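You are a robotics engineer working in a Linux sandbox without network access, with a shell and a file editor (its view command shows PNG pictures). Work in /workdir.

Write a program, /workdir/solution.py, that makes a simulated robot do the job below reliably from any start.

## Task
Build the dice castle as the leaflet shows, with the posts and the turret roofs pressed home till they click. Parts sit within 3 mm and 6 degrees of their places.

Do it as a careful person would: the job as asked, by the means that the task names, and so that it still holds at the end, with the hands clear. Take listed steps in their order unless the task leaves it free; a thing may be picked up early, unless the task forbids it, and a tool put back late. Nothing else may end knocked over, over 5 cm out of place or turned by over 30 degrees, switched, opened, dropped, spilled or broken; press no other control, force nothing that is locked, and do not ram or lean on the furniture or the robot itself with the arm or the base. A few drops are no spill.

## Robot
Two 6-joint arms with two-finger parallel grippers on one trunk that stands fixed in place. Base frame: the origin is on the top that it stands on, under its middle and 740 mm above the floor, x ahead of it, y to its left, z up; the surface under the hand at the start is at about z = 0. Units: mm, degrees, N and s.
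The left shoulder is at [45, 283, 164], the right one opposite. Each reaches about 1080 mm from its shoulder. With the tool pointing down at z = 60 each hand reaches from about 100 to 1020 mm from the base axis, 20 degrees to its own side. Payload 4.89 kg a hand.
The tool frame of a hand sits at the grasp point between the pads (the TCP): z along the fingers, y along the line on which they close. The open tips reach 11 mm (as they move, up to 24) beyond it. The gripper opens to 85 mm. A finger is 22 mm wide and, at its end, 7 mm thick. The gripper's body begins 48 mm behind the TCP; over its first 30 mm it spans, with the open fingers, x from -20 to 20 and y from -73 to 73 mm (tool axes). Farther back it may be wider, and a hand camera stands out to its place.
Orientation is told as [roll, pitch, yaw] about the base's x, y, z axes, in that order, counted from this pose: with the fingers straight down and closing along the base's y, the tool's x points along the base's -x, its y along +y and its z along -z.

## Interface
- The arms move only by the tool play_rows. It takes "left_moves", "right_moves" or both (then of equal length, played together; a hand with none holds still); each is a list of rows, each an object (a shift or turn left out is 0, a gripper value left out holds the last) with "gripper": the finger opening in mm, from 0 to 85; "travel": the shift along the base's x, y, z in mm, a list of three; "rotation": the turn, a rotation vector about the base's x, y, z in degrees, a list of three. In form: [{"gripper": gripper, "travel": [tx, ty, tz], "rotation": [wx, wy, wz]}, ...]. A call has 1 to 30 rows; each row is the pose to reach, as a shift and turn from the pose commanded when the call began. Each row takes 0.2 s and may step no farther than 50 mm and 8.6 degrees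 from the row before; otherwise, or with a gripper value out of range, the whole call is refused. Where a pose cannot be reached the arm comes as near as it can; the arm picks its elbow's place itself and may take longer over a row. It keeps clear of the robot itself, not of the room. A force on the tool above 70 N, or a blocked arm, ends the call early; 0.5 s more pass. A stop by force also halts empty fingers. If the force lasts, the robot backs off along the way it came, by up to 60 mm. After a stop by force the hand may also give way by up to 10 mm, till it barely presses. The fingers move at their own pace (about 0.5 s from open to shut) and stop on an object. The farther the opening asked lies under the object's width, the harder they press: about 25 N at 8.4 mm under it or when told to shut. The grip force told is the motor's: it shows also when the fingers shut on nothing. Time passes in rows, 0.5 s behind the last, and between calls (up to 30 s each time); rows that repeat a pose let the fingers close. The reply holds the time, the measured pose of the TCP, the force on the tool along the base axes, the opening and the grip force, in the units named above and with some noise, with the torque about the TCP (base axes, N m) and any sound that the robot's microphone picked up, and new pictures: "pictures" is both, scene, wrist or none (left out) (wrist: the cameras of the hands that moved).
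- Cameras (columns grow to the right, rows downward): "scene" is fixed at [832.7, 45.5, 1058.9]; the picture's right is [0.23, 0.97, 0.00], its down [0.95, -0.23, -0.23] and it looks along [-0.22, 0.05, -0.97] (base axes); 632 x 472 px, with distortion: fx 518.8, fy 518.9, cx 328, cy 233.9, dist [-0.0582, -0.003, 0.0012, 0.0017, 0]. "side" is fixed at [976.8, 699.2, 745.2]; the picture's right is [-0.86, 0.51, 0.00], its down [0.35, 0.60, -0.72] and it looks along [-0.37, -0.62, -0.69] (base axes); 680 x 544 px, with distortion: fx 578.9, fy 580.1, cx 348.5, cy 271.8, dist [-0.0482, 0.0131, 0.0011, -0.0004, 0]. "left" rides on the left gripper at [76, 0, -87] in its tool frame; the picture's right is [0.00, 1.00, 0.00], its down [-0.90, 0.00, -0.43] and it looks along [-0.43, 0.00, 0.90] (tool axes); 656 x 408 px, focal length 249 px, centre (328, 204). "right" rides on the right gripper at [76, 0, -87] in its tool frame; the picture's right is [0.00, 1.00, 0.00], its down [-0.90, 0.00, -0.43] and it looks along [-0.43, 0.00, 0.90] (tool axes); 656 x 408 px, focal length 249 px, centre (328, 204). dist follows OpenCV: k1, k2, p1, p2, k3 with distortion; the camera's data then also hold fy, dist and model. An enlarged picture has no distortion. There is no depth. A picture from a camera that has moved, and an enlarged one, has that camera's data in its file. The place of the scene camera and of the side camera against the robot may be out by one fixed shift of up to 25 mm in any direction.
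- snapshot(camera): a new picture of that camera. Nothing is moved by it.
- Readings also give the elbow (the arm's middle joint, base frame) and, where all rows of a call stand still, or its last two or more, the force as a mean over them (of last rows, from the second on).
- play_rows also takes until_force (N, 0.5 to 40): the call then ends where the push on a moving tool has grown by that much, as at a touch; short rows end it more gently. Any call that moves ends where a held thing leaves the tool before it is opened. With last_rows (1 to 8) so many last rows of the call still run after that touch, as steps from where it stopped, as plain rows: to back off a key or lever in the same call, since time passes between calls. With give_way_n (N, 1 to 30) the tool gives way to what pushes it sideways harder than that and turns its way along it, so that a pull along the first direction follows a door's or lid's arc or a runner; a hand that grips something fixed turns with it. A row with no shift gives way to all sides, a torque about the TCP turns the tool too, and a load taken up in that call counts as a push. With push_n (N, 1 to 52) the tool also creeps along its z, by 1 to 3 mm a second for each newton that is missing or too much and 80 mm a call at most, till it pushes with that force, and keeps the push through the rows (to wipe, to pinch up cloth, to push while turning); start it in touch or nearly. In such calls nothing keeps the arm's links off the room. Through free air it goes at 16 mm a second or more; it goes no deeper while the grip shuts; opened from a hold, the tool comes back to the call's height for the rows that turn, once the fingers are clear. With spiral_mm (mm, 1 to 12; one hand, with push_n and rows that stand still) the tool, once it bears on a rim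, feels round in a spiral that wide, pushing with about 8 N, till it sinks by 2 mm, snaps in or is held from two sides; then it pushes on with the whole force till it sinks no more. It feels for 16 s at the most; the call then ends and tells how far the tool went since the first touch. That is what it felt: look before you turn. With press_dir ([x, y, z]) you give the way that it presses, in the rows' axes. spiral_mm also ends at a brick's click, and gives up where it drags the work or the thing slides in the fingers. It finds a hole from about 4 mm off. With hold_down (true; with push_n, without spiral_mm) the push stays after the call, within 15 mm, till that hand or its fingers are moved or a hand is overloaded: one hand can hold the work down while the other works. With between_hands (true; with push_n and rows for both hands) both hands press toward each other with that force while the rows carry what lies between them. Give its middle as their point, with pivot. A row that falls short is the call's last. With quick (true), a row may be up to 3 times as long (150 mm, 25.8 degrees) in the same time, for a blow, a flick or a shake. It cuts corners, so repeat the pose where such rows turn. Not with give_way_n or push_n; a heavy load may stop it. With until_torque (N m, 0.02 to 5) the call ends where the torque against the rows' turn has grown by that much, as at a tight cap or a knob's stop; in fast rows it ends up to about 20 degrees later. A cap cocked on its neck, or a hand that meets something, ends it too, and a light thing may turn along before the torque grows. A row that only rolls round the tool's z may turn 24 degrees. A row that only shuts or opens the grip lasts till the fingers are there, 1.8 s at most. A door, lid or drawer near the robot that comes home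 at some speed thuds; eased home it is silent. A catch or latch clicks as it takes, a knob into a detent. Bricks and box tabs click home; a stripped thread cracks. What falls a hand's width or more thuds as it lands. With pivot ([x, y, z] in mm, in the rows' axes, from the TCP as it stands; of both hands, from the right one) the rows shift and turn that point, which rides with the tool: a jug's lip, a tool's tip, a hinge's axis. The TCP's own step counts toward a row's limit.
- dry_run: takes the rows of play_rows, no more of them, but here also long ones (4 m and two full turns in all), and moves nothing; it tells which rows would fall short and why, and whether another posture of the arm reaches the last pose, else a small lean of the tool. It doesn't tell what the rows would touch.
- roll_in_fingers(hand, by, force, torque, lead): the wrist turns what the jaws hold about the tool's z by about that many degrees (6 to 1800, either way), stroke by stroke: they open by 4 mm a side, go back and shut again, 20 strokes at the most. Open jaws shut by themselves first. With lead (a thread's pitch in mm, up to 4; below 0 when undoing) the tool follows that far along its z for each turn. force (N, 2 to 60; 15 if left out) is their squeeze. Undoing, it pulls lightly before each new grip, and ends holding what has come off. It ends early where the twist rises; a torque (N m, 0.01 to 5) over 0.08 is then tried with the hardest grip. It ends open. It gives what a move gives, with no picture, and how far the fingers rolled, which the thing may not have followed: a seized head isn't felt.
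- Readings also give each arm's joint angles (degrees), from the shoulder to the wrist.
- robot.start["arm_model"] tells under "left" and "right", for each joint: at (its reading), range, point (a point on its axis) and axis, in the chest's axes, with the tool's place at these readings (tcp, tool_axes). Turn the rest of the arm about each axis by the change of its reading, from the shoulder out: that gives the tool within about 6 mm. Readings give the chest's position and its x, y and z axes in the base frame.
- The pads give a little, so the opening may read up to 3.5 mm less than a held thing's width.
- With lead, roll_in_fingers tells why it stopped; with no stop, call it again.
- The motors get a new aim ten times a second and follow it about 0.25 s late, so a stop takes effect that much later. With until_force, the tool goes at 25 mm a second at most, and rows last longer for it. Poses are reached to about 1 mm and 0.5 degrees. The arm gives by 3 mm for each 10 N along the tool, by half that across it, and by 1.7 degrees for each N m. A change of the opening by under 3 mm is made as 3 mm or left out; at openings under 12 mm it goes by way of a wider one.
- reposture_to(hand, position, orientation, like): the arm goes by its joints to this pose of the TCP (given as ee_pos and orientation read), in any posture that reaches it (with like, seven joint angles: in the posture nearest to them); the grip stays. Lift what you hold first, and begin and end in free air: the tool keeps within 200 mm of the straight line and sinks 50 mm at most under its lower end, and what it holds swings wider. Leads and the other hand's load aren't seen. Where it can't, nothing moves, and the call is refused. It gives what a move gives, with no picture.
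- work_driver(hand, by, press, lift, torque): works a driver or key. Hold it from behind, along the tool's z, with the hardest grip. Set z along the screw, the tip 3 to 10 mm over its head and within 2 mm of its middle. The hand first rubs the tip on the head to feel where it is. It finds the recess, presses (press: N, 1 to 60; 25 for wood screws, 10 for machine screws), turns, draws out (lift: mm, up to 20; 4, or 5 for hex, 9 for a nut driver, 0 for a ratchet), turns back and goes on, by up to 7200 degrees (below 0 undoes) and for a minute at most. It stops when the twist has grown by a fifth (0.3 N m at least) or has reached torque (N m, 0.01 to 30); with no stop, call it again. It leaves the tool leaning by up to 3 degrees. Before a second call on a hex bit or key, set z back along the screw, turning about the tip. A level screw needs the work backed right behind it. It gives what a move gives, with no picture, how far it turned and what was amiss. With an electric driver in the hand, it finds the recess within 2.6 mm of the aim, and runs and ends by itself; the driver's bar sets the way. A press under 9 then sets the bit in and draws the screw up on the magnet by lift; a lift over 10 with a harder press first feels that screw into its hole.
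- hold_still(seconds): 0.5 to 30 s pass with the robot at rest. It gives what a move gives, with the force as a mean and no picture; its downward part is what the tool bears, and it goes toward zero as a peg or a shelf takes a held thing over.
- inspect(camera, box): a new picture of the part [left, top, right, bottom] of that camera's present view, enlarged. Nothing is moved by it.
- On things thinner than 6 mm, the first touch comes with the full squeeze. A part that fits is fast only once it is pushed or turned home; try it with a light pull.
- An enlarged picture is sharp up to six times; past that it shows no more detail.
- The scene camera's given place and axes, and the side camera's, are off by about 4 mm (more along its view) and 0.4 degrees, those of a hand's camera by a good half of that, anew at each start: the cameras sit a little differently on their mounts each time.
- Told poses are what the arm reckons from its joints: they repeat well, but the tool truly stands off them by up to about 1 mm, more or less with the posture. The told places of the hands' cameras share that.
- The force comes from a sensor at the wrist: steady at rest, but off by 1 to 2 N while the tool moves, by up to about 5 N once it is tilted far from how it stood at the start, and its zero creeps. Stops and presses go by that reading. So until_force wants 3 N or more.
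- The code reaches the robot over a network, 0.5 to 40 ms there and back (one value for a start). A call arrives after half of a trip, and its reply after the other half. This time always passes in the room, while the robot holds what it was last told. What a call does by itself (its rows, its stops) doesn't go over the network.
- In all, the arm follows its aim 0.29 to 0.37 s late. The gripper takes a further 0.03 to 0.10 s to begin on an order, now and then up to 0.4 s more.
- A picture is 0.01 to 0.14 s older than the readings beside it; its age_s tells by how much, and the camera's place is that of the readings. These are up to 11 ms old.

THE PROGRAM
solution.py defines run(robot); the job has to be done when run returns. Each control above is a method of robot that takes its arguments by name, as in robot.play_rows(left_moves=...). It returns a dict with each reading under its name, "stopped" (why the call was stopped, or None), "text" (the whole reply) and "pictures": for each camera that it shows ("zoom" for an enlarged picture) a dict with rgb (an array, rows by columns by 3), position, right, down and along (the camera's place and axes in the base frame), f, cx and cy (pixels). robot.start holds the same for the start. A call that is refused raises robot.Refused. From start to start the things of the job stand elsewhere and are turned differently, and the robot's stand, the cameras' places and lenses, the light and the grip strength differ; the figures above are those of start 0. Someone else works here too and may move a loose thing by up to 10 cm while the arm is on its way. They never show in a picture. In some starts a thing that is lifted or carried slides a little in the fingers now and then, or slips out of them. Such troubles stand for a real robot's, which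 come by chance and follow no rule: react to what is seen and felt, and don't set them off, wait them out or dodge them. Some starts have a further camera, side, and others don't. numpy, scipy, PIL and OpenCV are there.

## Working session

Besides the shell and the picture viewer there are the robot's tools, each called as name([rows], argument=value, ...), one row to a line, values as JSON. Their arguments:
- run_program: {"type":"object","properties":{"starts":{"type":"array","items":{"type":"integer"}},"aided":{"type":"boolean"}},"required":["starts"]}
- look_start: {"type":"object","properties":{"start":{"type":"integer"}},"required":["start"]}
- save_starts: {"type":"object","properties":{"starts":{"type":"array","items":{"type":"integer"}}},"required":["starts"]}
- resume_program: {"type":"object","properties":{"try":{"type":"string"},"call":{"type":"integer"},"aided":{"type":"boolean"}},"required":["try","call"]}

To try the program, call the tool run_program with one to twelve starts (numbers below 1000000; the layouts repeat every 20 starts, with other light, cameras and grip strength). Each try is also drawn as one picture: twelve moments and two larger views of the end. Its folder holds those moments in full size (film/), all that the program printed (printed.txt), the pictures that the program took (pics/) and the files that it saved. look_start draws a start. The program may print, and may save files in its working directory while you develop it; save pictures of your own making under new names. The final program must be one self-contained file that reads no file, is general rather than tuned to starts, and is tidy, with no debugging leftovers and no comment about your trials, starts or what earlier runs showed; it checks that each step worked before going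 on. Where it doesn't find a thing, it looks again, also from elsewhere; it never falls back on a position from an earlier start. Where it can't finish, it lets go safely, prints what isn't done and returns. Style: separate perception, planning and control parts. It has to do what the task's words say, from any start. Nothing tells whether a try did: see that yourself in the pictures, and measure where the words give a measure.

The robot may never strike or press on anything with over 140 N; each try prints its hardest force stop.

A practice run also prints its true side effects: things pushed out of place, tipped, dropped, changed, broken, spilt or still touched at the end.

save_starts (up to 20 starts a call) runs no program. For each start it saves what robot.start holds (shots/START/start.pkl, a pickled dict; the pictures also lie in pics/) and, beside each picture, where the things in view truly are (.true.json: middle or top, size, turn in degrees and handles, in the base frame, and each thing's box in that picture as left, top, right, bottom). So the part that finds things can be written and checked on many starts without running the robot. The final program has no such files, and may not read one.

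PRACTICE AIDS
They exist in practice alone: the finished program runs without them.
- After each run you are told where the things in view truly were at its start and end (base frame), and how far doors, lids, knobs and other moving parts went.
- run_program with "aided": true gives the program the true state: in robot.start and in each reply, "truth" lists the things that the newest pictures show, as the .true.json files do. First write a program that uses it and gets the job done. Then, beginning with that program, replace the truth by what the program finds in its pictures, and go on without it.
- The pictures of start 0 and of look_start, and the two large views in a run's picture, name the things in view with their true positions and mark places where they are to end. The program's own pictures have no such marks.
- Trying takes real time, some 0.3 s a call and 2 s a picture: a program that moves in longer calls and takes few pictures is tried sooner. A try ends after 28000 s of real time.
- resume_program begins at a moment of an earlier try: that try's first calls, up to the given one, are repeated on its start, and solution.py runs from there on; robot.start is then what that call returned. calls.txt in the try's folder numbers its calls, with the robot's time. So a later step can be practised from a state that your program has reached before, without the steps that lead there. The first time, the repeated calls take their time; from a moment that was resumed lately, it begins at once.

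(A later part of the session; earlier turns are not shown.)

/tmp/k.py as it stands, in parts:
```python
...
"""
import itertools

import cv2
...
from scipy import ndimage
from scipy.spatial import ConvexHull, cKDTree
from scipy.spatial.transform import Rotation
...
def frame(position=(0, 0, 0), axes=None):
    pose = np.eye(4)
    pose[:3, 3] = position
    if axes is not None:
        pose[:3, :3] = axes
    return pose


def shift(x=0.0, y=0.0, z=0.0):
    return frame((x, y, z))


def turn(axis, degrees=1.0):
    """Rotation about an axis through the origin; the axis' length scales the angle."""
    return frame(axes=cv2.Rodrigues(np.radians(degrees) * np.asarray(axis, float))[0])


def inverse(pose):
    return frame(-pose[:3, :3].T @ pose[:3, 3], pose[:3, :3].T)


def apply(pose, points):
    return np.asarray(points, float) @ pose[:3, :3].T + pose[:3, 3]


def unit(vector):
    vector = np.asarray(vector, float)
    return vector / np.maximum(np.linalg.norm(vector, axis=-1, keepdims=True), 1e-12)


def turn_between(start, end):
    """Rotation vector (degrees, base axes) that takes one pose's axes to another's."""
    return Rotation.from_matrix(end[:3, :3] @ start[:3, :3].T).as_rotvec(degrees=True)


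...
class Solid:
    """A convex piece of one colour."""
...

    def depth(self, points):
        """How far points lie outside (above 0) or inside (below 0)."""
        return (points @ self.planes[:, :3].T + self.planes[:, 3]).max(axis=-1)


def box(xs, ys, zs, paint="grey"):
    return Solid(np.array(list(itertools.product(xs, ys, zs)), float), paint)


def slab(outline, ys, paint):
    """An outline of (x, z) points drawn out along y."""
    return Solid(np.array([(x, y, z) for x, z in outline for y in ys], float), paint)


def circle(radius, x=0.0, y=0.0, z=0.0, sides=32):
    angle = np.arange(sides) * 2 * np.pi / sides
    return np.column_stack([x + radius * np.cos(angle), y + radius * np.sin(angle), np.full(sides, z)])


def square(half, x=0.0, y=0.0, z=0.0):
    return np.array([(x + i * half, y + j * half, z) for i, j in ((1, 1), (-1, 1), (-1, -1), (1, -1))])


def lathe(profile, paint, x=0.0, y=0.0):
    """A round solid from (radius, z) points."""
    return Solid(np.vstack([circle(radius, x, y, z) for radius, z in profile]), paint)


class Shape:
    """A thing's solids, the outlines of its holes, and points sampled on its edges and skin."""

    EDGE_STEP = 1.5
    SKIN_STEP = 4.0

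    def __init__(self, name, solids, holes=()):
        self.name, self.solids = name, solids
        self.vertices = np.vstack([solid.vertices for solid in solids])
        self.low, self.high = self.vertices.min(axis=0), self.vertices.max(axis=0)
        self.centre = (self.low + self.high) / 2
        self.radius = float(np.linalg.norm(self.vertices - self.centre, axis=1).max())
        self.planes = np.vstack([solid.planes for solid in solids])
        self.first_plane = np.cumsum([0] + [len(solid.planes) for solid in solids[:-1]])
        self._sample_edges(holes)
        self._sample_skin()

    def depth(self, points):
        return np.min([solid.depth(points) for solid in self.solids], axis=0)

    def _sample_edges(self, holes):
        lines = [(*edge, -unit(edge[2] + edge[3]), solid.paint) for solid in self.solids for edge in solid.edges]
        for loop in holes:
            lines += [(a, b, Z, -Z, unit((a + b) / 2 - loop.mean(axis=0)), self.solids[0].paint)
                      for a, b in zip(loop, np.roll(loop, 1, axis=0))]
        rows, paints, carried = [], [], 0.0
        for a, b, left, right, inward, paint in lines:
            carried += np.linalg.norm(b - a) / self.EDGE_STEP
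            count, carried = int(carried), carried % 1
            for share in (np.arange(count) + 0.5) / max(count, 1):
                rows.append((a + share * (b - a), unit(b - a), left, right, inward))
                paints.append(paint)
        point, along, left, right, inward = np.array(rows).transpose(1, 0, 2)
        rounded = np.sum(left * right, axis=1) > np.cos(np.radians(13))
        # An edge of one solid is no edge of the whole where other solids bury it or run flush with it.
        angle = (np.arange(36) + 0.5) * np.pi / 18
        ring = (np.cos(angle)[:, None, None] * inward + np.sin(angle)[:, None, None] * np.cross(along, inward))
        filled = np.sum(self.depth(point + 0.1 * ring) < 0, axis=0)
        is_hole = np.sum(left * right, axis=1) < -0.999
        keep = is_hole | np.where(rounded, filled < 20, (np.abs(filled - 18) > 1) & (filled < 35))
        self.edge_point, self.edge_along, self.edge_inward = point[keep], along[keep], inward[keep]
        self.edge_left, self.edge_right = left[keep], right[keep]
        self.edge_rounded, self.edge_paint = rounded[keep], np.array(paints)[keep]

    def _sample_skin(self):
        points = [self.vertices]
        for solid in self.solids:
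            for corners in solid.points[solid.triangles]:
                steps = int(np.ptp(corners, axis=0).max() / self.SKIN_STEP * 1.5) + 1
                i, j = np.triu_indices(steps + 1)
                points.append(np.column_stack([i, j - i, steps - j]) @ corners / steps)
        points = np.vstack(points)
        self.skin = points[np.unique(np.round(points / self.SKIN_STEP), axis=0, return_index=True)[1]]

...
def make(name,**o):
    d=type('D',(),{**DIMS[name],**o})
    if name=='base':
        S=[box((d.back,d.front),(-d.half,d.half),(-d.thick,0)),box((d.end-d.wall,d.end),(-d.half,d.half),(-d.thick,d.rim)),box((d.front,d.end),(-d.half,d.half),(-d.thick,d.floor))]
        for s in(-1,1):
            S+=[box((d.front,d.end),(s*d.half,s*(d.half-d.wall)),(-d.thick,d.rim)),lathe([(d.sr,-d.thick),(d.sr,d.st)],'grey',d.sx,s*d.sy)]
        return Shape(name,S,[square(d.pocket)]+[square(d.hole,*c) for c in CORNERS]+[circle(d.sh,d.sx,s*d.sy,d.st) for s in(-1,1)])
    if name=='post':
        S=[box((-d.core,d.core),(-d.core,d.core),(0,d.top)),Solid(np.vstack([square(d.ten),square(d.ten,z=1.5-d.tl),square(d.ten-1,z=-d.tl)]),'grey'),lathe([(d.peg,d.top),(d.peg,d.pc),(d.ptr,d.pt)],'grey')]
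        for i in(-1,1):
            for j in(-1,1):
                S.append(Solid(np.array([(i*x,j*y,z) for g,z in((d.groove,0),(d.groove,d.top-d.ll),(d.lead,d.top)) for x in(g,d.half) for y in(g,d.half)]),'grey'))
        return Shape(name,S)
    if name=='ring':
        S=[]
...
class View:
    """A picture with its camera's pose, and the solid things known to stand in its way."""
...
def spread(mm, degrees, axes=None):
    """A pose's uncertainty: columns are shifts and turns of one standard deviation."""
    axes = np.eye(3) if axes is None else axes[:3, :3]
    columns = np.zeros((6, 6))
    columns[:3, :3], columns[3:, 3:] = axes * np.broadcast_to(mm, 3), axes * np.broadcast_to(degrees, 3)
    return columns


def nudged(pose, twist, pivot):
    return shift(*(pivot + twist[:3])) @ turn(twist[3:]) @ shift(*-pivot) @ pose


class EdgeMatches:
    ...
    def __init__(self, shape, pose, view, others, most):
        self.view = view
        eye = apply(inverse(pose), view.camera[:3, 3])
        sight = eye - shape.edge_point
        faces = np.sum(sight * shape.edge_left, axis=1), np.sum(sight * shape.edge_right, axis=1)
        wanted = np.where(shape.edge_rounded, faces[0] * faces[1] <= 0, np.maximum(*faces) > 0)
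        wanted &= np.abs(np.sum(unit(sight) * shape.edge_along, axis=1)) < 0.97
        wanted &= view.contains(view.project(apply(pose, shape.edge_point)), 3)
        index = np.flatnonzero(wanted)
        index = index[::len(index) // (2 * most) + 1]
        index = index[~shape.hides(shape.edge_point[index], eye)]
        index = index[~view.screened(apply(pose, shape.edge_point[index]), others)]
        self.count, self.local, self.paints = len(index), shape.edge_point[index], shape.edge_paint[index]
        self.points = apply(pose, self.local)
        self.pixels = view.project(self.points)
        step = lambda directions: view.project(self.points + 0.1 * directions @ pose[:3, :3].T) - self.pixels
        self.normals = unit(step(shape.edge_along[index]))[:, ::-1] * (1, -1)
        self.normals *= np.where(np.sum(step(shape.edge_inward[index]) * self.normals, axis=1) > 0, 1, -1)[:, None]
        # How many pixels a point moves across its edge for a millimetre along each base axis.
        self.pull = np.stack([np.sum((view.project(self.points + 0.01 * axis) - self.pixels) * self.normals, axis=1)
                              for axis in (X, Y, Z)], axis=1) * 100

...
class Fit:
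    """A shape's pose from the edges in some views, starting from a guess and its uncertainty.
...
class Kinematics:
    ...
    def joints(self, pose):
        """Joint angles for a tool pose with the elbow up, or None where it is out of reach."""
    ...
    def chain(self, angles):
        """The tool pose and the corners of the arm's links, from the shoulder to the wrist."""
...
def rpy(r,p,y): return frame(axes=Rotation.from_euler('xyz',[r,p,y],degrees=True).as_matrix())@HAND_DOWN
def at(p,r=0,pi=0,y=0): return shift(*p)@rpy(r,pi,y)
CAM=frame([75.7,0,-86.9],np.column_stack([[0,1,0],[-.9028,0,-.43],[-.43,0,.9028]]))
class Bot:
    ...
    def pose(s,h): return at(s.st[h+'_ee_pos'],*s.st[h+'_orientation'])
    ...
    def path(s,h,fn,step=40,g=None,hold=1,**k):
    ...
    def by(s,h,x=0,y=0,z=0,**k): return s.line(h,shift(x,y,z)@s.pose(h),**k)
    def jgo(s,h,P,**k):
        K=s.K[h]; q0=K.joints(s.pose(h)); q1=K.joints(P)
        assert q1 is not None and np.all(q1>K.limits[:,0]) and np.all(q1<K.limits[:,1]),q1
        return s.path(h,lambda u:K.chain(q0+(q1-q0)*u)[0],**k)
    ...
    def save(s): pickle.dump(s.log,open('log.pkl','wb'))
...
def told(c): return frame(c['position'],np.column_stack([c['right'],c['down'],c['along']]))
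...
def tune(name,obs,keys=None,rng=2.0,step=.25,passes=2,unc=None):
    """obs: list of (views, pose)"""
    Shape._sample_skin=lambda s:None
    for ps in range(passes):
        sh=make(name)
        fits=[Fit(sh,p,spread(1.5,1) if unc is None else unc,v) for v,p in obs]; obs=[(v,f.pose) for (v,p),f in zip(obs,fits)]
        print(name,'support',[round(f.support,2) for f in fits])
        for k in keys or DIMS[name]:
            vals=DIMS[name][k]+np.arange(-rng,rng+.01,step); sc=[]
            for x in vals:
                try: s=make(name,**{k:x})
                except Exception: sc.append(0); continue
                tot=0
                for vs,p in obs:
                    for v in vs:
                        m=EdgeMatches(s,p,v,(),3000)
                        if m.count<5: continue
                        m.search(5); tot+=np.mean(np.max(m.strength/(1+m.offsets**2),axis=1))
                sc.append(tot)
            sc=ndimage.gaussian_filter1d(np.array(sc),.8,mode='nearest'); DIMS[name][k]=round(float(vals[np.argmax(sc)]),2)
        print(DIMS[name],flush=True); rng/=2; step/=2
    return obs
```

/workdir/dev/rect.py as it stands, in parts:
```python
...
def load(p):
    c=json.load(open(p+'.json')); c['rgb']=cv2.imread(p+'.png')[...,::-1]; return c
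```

View /workdir/m1.png

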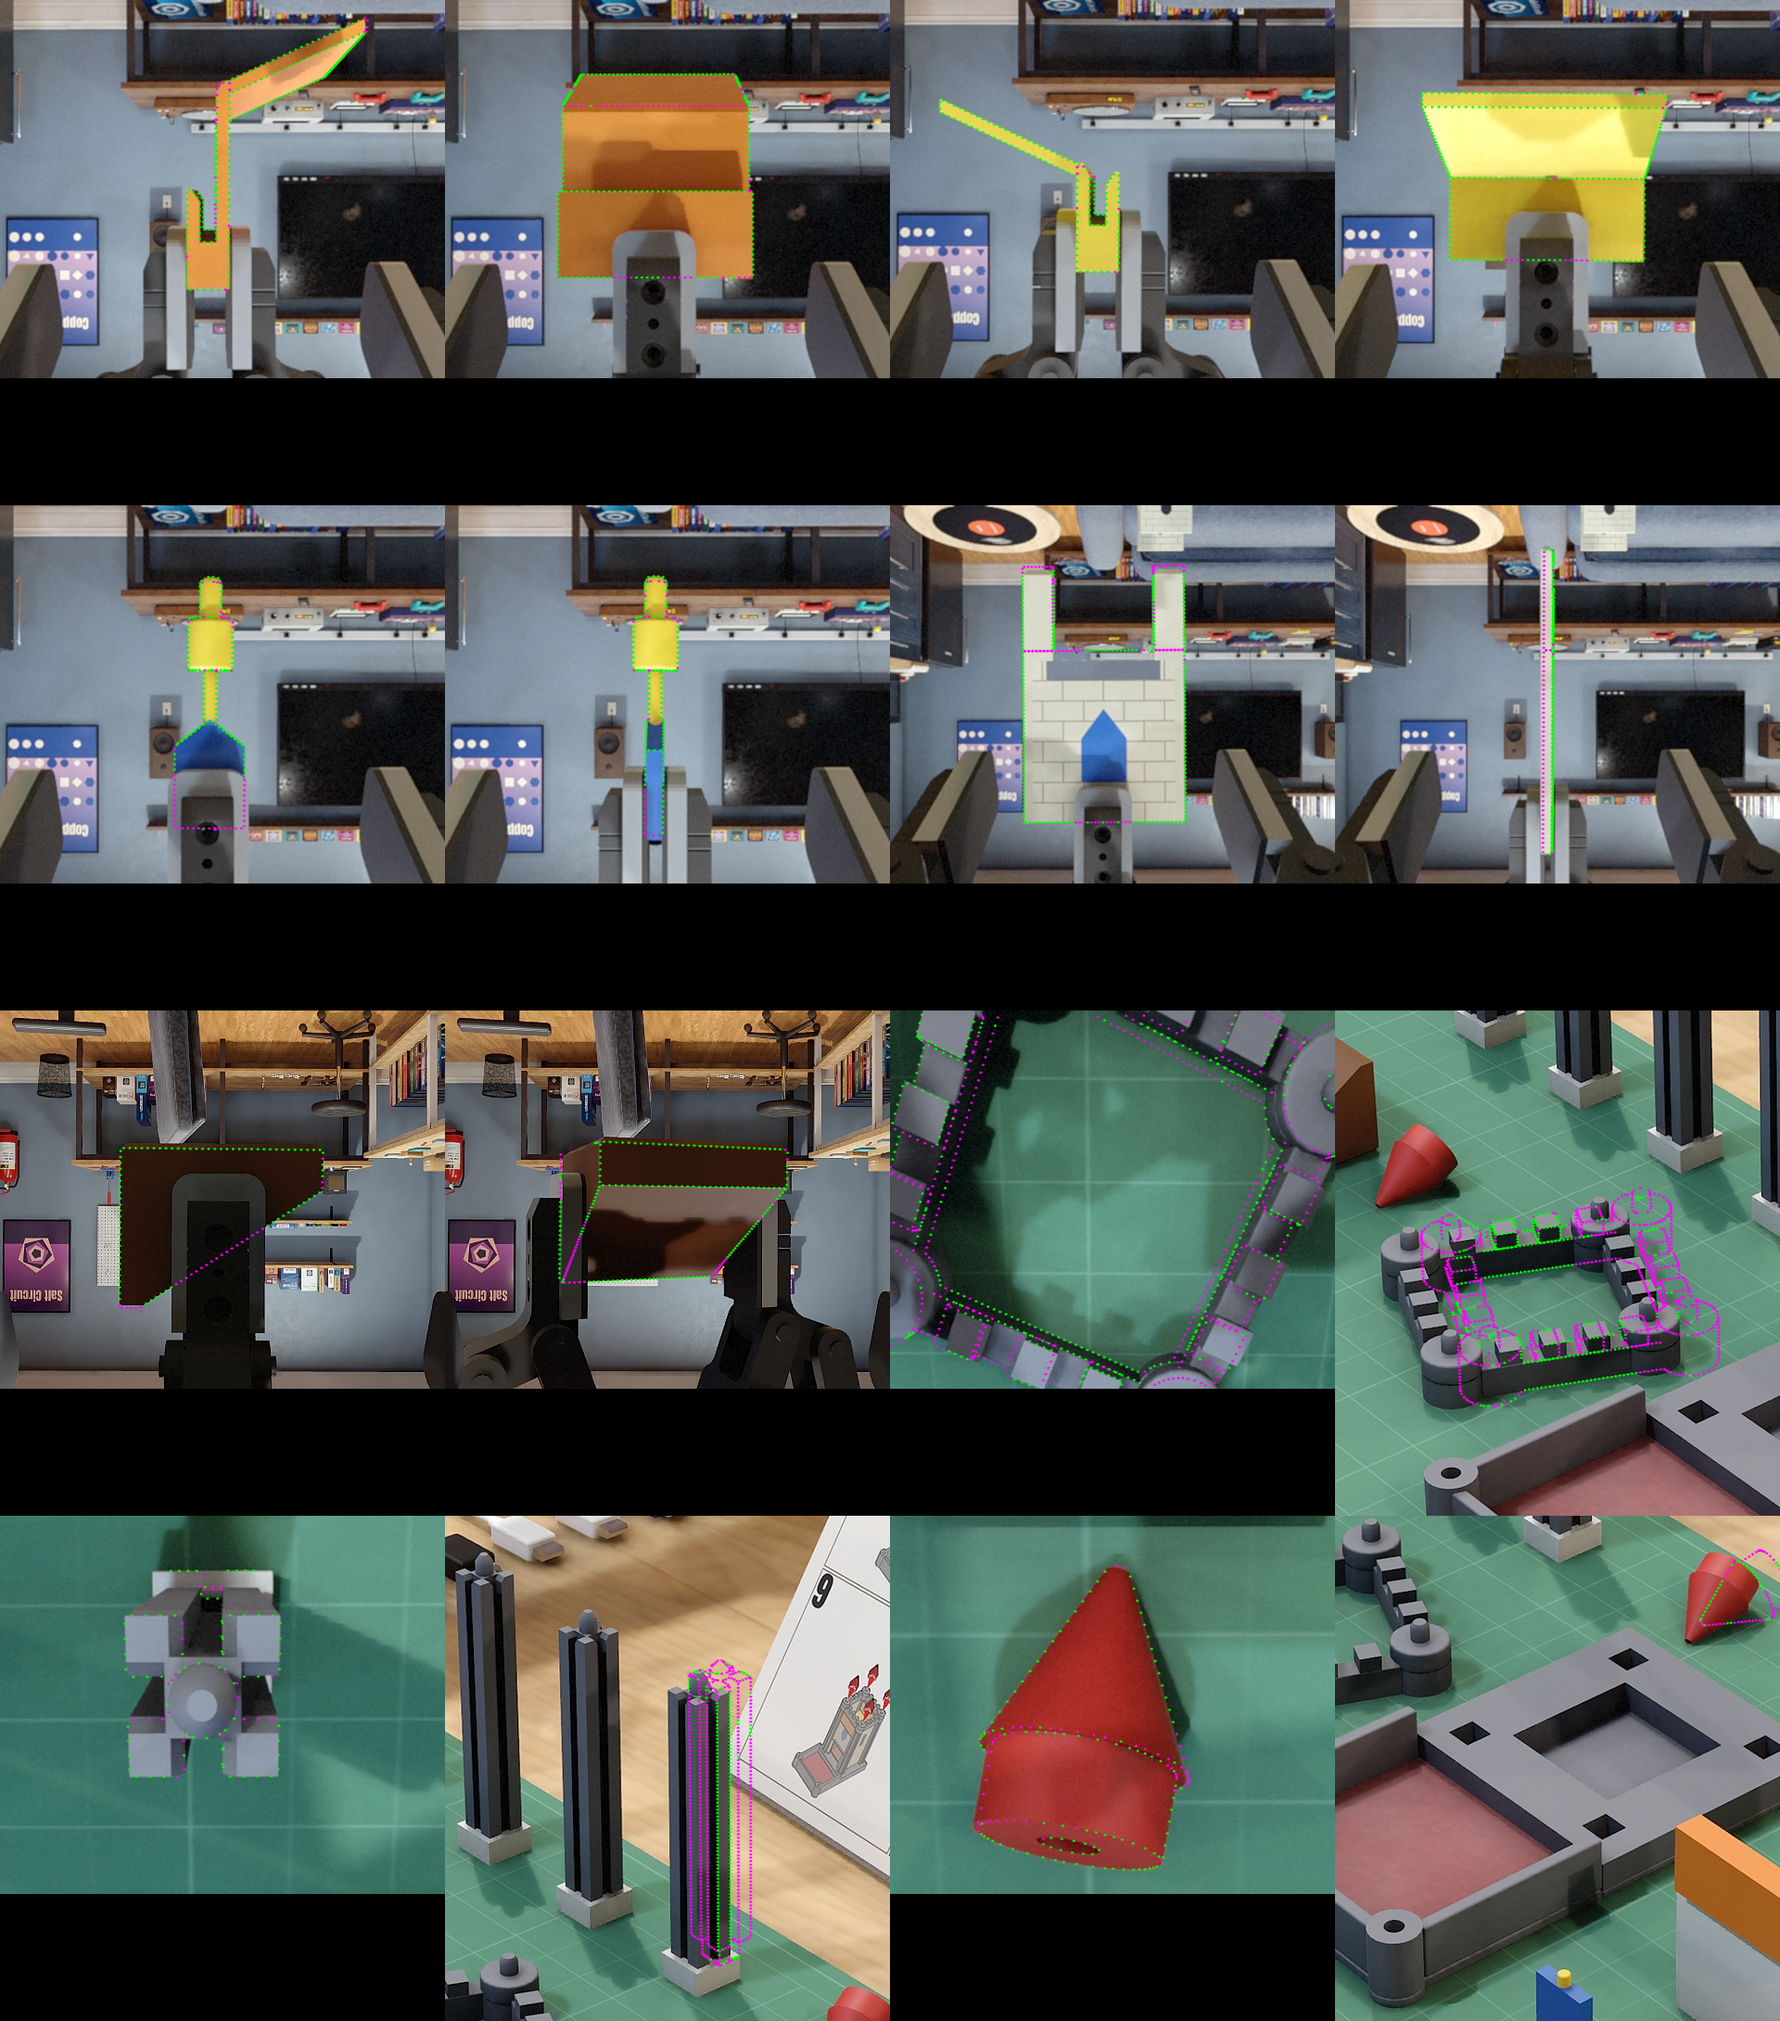

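```bash
cd /workdir; sed -i 's/angle = (np.arange(36) + 0.5) \* np.pi \/ 18/angle = (np.arange(36) + 0.27) * np.pi \/ 18/' src/b_shapes.py
sed -i 's/^ base=dict.*/ base=dict(back=-50,front=50,half=52,thick=13.5,hole=5.2,pocket=25.5,wall=4.5,rim=7,end=138,sx=133.6,sy=47.5,sr=9,st=9,sh=3.3,floor=-9),/' dev/kitp.py
cat src/a_geometry.py src/b_shapes.py dev/kitp.py src/d_fit.py dev/kin.py dev/lib1.py dev/dbg.py > /tmp/k.py; python3 - <<'E'
import sys; sys.path.insert(0,'/tmp')
from k import *
from scipy.optimize import least_squares
base=make('base')
L=pickle.load(open('runs/004_start10/log.pkl','rb'))[:16]
for mode in('told','tcp'):
  for h in('right','left'):
    obs=[]
    for l in L:
        if l['cam']!=h: continue
        st=l['st']; C=told(l['pic'])
        if mode=='tcp':
            R=C[:3,:3]@CAM[:3,:3].T; C=frame(np.array(st[h+'_ee_pos'])+R@CAM[:3,3],C[:3,:3])
        f=Fit(base,shift(583,134,22),spread(4,1),[View(l['pic'],C)]); obs.append((C,f))
    def res(x,pr=False):
        B=nudged(shift(583,134,22),x[:6],np.array([583,134,22.])); E=shift(*x[6:9])@turn(x[9:12]); r=[x[6:9]/3,x[9:12]/.3,x[3:5]/.1]
        for C,f in obs:
            P=C@inverse(E)@inverse(C)@B
            e=np.r_[apply(f.pose,base.centre)-apply(P,base.centre),turn_between(P,f.pose)]
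            if pr: print('   ',np.round(e,2))
            r.append(np.linalg.solve(np.linalg.cholesky(f.covariance+np.diag([.3,.3,.3,.05,.05,.05])**2),e))
        return np.concatenate(r)
    s=least_squares(res,np.zeros(12)); print(mode,h,np.round(s.x,2),round(s.cost,1)); print('  sd',np.round(np.sqrt(np.diag(np.linalg.inv(s.jac.T@s.jac))),2)); res(s.x,mode=='tcp')
E
```

```text
told right [ 1.02  0.13 -1.04 -0.03 -0.16 -0.46  2.4   0.26  2.16  0.08 -0.03  0.18] 44.6
  sd [0.12 0.23 0.8  0.08 0.07 0.28 0.68 0.59 0.76 0.1  0.14 0.26]
told left [ 0.01  1.01 -1.88  0.05 -0.18  0.11  0.07  1.16  2.    0.51  0.01 -0.12] 19.5
  sd [0.12 0.2  0.51 0.08 0.06 0.25 0.52 0.44 0.5  0.08 0.12 0.24]
tcp right [ 0.65  0.92 -1.15 -0.03 -0.16 -0.43  2.24  0.29  2.52  0.09 -0.01  0.15] 42.9
  sd [0.12 0.23 0.8  0.08 0.07 0.28 0.68 0.59 0.76 0.1  0.14 0.26]
    [-0.31  0.04  0.84  0.06  0.12  0.19]
    [0.54 0.22 0.91 0.12 0.06 0.12]
    [ 0.18 -0.23  0.49  0.41  0.31  0.53]
    [-0.11  0.29  0.5  -0.07  0.37 -0.2 ]
    [ 0.27 -0.39 -1.04 -0.54  0.5  -0.29]
    [-0.48  0.27  0.21 -0.25 -0.57 -0.01]
    [-0.06 -0.18 -1.3  -0.29  0.25 -0.26]
    [-0.26 -0.23 -1.17 -0.26  0.25 -0.24]
tcp left [-0.27  0.98 -1.61  0.05 -0.18  0.13  0.03  1.36  1.71  0.51  0.02 -0.14] 20.4
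  sd [0.12 0.2  0.51 0.08 0.06 0.25 0.52 0.44 0.5  0.08 0.12 0.24]
    [ 0.02  0.08 -0.04 -0.01 -0.06  0.03]
    [ 0.01  0.06  0.45  0.07  0.05 -0.01]
    [ 0.03  0.28 -0.09  0.21  0.24  0.34]
    [-0.06 -0.27 -0.11  0.02  0.02 -0.23]
    [ 0.01 -0.04 -0.33  0.32  0.13 -0.06]
    [ 0.53 -0.02  0.74  0.05 -0.25 -0.02]
    [ 0.03  0.07 -0.49  0.23  0.19  0.03]
    [-0.07 -0.16  0.06 -0.04 -0.23  0.03]
```

```bash
cd /workdir; python3 - <<'E'
import sys; sys.path.insert(0,'/tmp')
from k import *
for s in [0]+list(range(2,20)):
    st=pickle.load(open(f'shots/{s}/start.pkl','rb')); out=f'{s}'
    for h in('left','right'):
        p=st['pictures'][h]; M=inverse(at(st[h+'_ee_pos'],*st[h+'_orientation']))@told(p)
        out+=f" | {np.round(M[:3,3],1)} {np.round(M[:3,2],3)} f{p['f']} {p['cx']} {p['cy']} {p['rgb'].shape[:2]} {'dist' in p}"
    p=st['pictures']['scene']; print(out, '| scene',p['position'],p['f'],p['rgb'].shape[:2],p.get('model'),st['chest position']) if s%3==0 else None
E
python3 - <<'E'
s=open('/workdir/src/b_shapes.py').read()
s=s.replace('''        self._sample_edges(holes)
        self._sample_skin()

    def depth(self, points):
        return np.min([solid.depth(points) for solid in self.solids], axis=0)

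    def _sample_edges(self, holes):
''','''        self.holes, self.skin_step = holes, skin_step

    def depth(self, points):
        """How far points lie outside (above 0) or inside (below 0); never more than the true distance."""
        heights = points @ self.planes[:, :3].T + self.planes[:, 3]
        return np.maximum.reduceat(heights, self.first_plane, axis=-1).min(axis=-1)

    def clearance(self, points, cap):
        points = points[np.all((points > self.low - cap) & (points < self.high + cap), axis=1)]
        return min(cap, float(self.depth(points).min())) if len(points) else cap

    @functools.cached_property
    def edges(self):
''')
s=s.replace("for loop in holes:","for loop in self.holes:")
s=s.replace('''    SKIN_STEP = 4.0

    def __init__(self, name, solids, holes=()):
        self.name, self.solids = name, solids''','''
    def __init__(self, solids, holes=(), skin_step=4.0):
        self.solids = solids''')
s=s.replace("filled = np.sum(self.depth(point + 0.1 * ring) < 0, axis=0)","filled = sum(self.depth(point + 0.1 * probe) < 0 for probe in ring)")
a=s.index("        self.edge_point, self.edge_along"); b=s.index("        points = [self.vertices]")
s=s[:a]+'''        return Edges(*(values[keep] for values in (point, along, left, right, inward, rounded, np.array(paints))))

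    @functools.cached_property
    def skin(self):
'''+s[b:]
s=s.replace("self.SKIN_STEP","self.skin_step").replace("        self.skin = points[","        return points[")
s=s.replace('''
    def depth(self, points):
        """How far points lie outside (above 0) or inside (below 0)."""
        return (points @ self.planes[:, :3].T + self.planes[:, 3]).max(axis=-1)
''','')
s=s.replace('''class Shape:''','''Edges = collections.namedtuple("Edges", "point along left right inward rounded paint")


class Shape:''')
s=s.replace('''def lathe(profile, paint, x=0.0, y=0.0):
    """A round solid from (radius, z) points."""
    return Solid(np.vstack([circle(radius, x, y, z) for radius, z in profile]), paint)''','''def lathe(profile, paint="grey", x=0.0, y=0.0, sides=32):
    """A round solid from (radius, z) points."""
    return Solid(np.vstack([circle(radius, x, y, z, sides) for radius, z in profile]), paint)''')
open('/workdir/src/b_shapes.py','w').write(s)
s=open('/workdir/src/d_fit.py').read()
for k in "point along left right inward rounded paint".split(): s=s.replace("shape.edge_"+k,"edges."+k)
s=s.replace("        self.view = view\n        eye","        self.view, edges = view, shape.edges\n        eye")
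open('/workdir/src/d_fit.py','w').write(s)
s=open('/workdir/src/a_geometry.py').read()
s=s.replace("import itertools\n","import collections\nimport functools\nimport itertools\n")
open('/workdir/src/a_geometry.py','w').write(s)
s=open('/workdir/dev/kitp.py').read().replace("Shape(name,","Shape(")
open('/workdir/dev/kitp.py','w').write(s)
s=open('/workdir/dev/dbg.py').read().replace("    Shape._sample_skin=lambda s:None\n","")
open('/workdir/dev/dbg.py','w').write(s)
E
cat > src/c_kit.py <<'E'


# ======================================================================================
# The kit: its parts, where the leaflet puts them, and how each can be held
# ======================================================================================
# A part's origin is the point that comes to rest on its seat; z is up, x is toward the tray.

CORNERS = [(-36, -36), (-36, 36), (36, -36), (36, 36)]
SOCKETS = [(133.6, -47.5, 9), (133.6, 47.5, 9)]
BASE_HEIGHT, POCKET_DEPTH, MAT_THICKNESS = 14, 10, 6
POST_HEIGHT, LOW_WALL, HIGH_WALL, TURRET_HEIGHT, STAND_HEIGHT = 112, 100, 111, 18, 62


def base_shape():
    heights = (-BASE_HEIGHT, 7)
    solids = [box((-50, 50), (-52, 52), (-BASE_HEIGHT, 0)), box((133.5, 138), (-52, 52), heights),
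              box((50, 138), (-52, 52), (-BASE_HEIGHT, -9), "red")]
    for x, y, z in SOCKETS:
        solids += [box((50, 138), (y, np.sign(y) * 52), heights), lathe([(9, -BASE_HEIGHT), (9, z)], x=x, y=y)]
    return Shape(solids, [square(25.5)] + [square(5.2, *at) for at in CORNERS] + [circle(3.4, *at) for at in SOCKETS])


def post_shape():
    solids = [box((-4, 4), (-4, 4), (0, POST_HEIGHT)),
              Solid(np.vstack([square(5), square(5, z=-8.5), square(4, z=-10)]), "grey"),
              lathe([(3.7, POST_HEIGHT), (3.7, 114.5), (1.6, 120)])]
    grooves = ((2, 0), (2, POST_HEIGHT - 3.5), (2.9, POST_HEIGHT))
    rib = np.array([(x, y, z) for groove, z in grooves for x in (groove, 8) for y in (groove, 8)])
    return Shape(solids + [Solid(rib * (i, j, 1), "grey") for i in (-1, 1) for j in (-1, 1)])


def wall_shape(height, gate=0):
    def sheet(left, right, foot, top):
        outline = [(x, z) for x in (-1.5, 1.5) for z in (foot or 2, top)] + [(x, foot) for x in (-0.5, 0.5)]
        return slab(outline, (left, right), "sand")
    legs = [sheet(side * 20, side * 31.5, 0, gate) for side in (-1, 1)] if gate else []
    return Shape([sheet(-31.5, 31.5, gate, height)] + legs)


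def baffle_shape(drop, paint):
    outlines = [[(-5, 0), (5, 0), (5, 11), (-5, 11)],
                [(-5, 0), (-2, 0), (-2, -10), (-4.2, -12.6), (-5, -12.6)],
                [(2, 0), (5, 0), (5, -drop - 3.3), (2, -drop - 1.9)],
                [(5, -drop), (5, -drop - 3.3), (38, -drop - 15.4), (38, -drop - 18.7)]]
    return Shape([slab(outline, (-27, 27), paint) for outline in outlines])


def ring_shape():
    solids = []
    for x, y in CORNERS:
        solids += [lathe([(11, 0), (11, TURRET_HEIGHT)], x=x, y=y),
                   lathe([(3.3, TURRET_HEIGHT), (3.3, 23), (2.4, 25)], x=x, y=y)]
    pieces = [((-36, 36), (0, 12))] + [((middle - 4, middle + 4), (12, 18)) for middle in (-16.2, 0, 16.2)]
    for across, (along, heights) in itertools.product(((-40.5, -31.5), (31.5, 40.5)), pieces):
        solids += [box(along, across, heights), box(across, along, heights)]
    return Shape(solids)


def banner_shape():
    flag = [(x, y, z) for x in (-2.5, 2.5) for y, z in ((0, 29.5), (10, 37), (-10, 37), (10, 61), (-10, 61))]
    return Shape([lathe([(3, 0), (3, -10.5), (2.2, -12)], "yellow"), lathe([(6.5, 0), (6.5, 15)], "yellow"),
                  lathe([(2, 15), (2, 64)], "yellow"), Solid(np.array(flag, float), "blue")])


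BASE, POST, RING, BANNER = base_shape(), post_shape(), ring_shape(), banner_shape()
GATE, PLAIN, WINDOW = wall_shape(LOW_WALL, gate=33), wall_shape(LOW_WALL), wall_shape(HIGH_WALL)
ORANGE, YELLOW = baffle_shape(35.4, "orange"), baffle_shape(11.6, "yellow")
RAMP = Shape([slab([(25, 0), (25, 10), (-20, 40), (-25, 40), (-25, 0)], (-25, 25), "brown")])
ROOF = Shape([lathe([(11, 0), (11, 10)], "red"), lathe([(12.5, 10), (1.2, 33)], "red")], [circle(3.5)])
E
cat > src/f_plan.py <<'E'


# ======================================================================================
# Planning: the arms' kinematics, free room, and routes
# ======================================================================================

E
cat dev/kin.py >> src/f_plan.py; cat >> src/f_plan.py <<'E'

    def reach(self, pose):
        """Joint angles for a pose that keeps well off the limits and singularities, else None."""
        angles = self.joints(pose)
        if angles is None or np.any(angles < self.limits[:, 0] + 5) or np.any(angles > self.limits[:, 1] - 5):
            return None
        return angles if angles[2] > 22 and 18 < angles[4] < 162 else None

    def balls(self, angles):
        """The arm's links as a row of balls: centres and radii. The last ones are the wrist's."""
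        corners = self.chain(angles)[1]
        outward = unit(corners[3] - corners[4])
        links = [(corners[0], corners[1], 62, 8), (corners[1], corners[2], 62, 3), (corners[2], corners[3], 48, 8),
                 (corners[3] + 25 * outward, corners[4], 48, 4), (corners[4], corners[5], 52, 3)]
        return (np.vstack([np.linspace(start, end, count) for start, end, _, count in links]),
                np.concatenate([np.full(count, radius) for _, _, radius, count in links]))


def fingertip(opening):
    """How far the finger tips reach beyond the TCP."""
    return float(np.sqrt(57.5 ** 2 - (opening / 2 - 5.7) ** 2) - 33)


@functools.lru_cache(maxsize=None)
def hand_shape(opening, with_camera=True):
    half, tip = opening / 2, fingertip(opening)
    solids = [box((-20, 20), (-74, 74), (-100, -48)), lathe([(41, -300), (41, -97)], sides=12)]
    if with_camera:
        solids.append(box((36, 103), (-17, 17), (-137, -81)))
    for side in (-1, 1):
        across = lambda inner, outer: (side * inner, side * outer)
        solids += [box((-11, 11), across(half, half + 7.5), (tip - 37.5, tip)),
                   box((-9, 9), across(half + 7, half + 14), (tip - 40, tip - 6)),
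                   box((-14.5, 14.5), across(half + 2, half + 34), (tip - 54, tip - 36)),
                   box((-20, 20), across(half + 2, half / 2 + 55), (-52, tip - 48))]
    return Shape(solids, skin_step=12)
E
cat > dev/e4.py <<'E'
def run(robot):
    b=Bot(robot); t0=time.time()
    T=robot.start['truth']
    if isinstance(T,dict): T=[t for v in T.values() for t in (v if isinstance(v,list) else v['things'])]
    g=[t for t in T if t['name']=='plain wall'][0]['centre']; mx,my=g[0]+109,g[1]-220
    park={'left':at([480,500,340]),'right':at([480,-480,340])}
    for h in park: b.by(h,z=max(0,340-b.pose(h)[2,3]))
    for h in park: b.jgo(h,park[h])
    for h,sg in(('right',-1),('left',1)):
        for dy,x,yaw in((300,-140,0),(90,-140,0),(70,80,-sg*160),(260,80,-sg*160)):
            R=rpy(0,0,yaw); P=frame(np.array([mx+x,my+sg*dy,420])-R[:3,:3]@CAM[:3,3],R[:3,:3])
            if b.K[h].reach(P) is None: print('unreachable',h,dy,x); continue
            b.jgo(h,P)
            for box in([0,0,656,408],[123,0,533,255]):
                pic=robot.inspect(camera=h,box=box)['pictures']['zoom']
                b.log.append(dict(cam=h,pic=pic,st={k:v for k,v in b.st.items() if k not in('pictures','text')}))
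        b.jgo(h,park[h])
    r=robot.snapshot(camera='scene'); b.log.append(dict(cam='scene',pic=r['pictures']['scene'],truth=r['truth']))
    b.save(); print(time.time()-t0)
E
sed -i 's/^from scipy.spatial import ConvexHull, cKDTree/from scipy.spatial import ConvexHull/' src/a_geometry.py
cat src/a_geometry.py src/b_shapes.py src/f_plan.py dev/lib1.py dev/e4.py > solution.py
```

```text
0 | [ 75.6   0.1 -86.7] [-0.431 -0.001  0.902] f249.3 328.0 204.0 (408, 656) False | [ 75.6  -0.9 -86.9] [-0.43   0.     0.903] f249.3 328.0 204.0 (408, 656) False | scene [ 832.7   45.5 1058.9] 518.8 (472, 632) radial [0.1, -0.1, 164.0]
3 | [ 75.9  -0.3 -86.6] [-0.432  0.001  0.902] f249.3 328.0 204.0 (408, 656) False | [ 76.6   0.7 -86.9] [-0.431  0.     0.902] f249.3 328.0 204.0 (408, 656) False | scene [ 868.1  174.4 1053.6] 500.0 (472, 632) radial [0.0, 0.0, 163.9]
6 | [ 75.7  -0.1 -86.8] [-0.43   0.     0.903] f249.3 328.0 204.0 (408, 656) False | [ 75.7   0.6 -86.8] [-0.43   0.001  0.903] f249.3 328.0 204.0 (408, 656) False | scene [847.3 103.8 991.6] 461.4 (472, 632) radial [0.0, -0.1, 164.0]
9 | [ 75.5  -0.1 -87.1] [-0.429  0.     0.903] f249.3 328.0 204.0 (408, 656) False | [ 76.   -1.1 -86.8] [-0.429  0.     0.903] f249.3 328.0 204.0 (408, 656) False | scene [897.3  26.4 975.1] 494.2 (472, 632) radial [0.0, -0.0, 164.1]
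12 | [ 76.   -0.1 -87.5] [-0.43   0.001  0.903] f249.3 328.0 204.0 (408, 656) False | [ 76.8   0.5 -86.8] [-0.43   0.001  0.902] f249.3 328.0 204.0 (408, 656) False | scene [ 845.9  113.  1017.3] 553.3 (472, 632) radial [0.1, -0.1, 164.0]
15 | [ 75.7  -0.3 -87.3] [-0.43   0.001  0.903] f249.3 328.0 204.0 (408, 656) False | [ 76.5  -1.  -86.5] [-0.429  0.     0.903] f249.3 328.0 204.0 (408, 656) False | scene [910.7 202.  989. ] 448.6 (472, 632) radial [0.1, -0.0, 163.9]
18 | [ 76.   -0.1 -87. ] [-0.428 -0.001  0.904] f249.3 328.0 204.0 (408, 656) False | [ 76.6  -0.4 -86.6] [-0.429 -0.001  0.903] f249.3 328.0 204.0 (408, 656) False | scene [ 910.1 -171.6  982.6] 472.5 (472, 632) radial [0.0, -0.1, 164.0]
```

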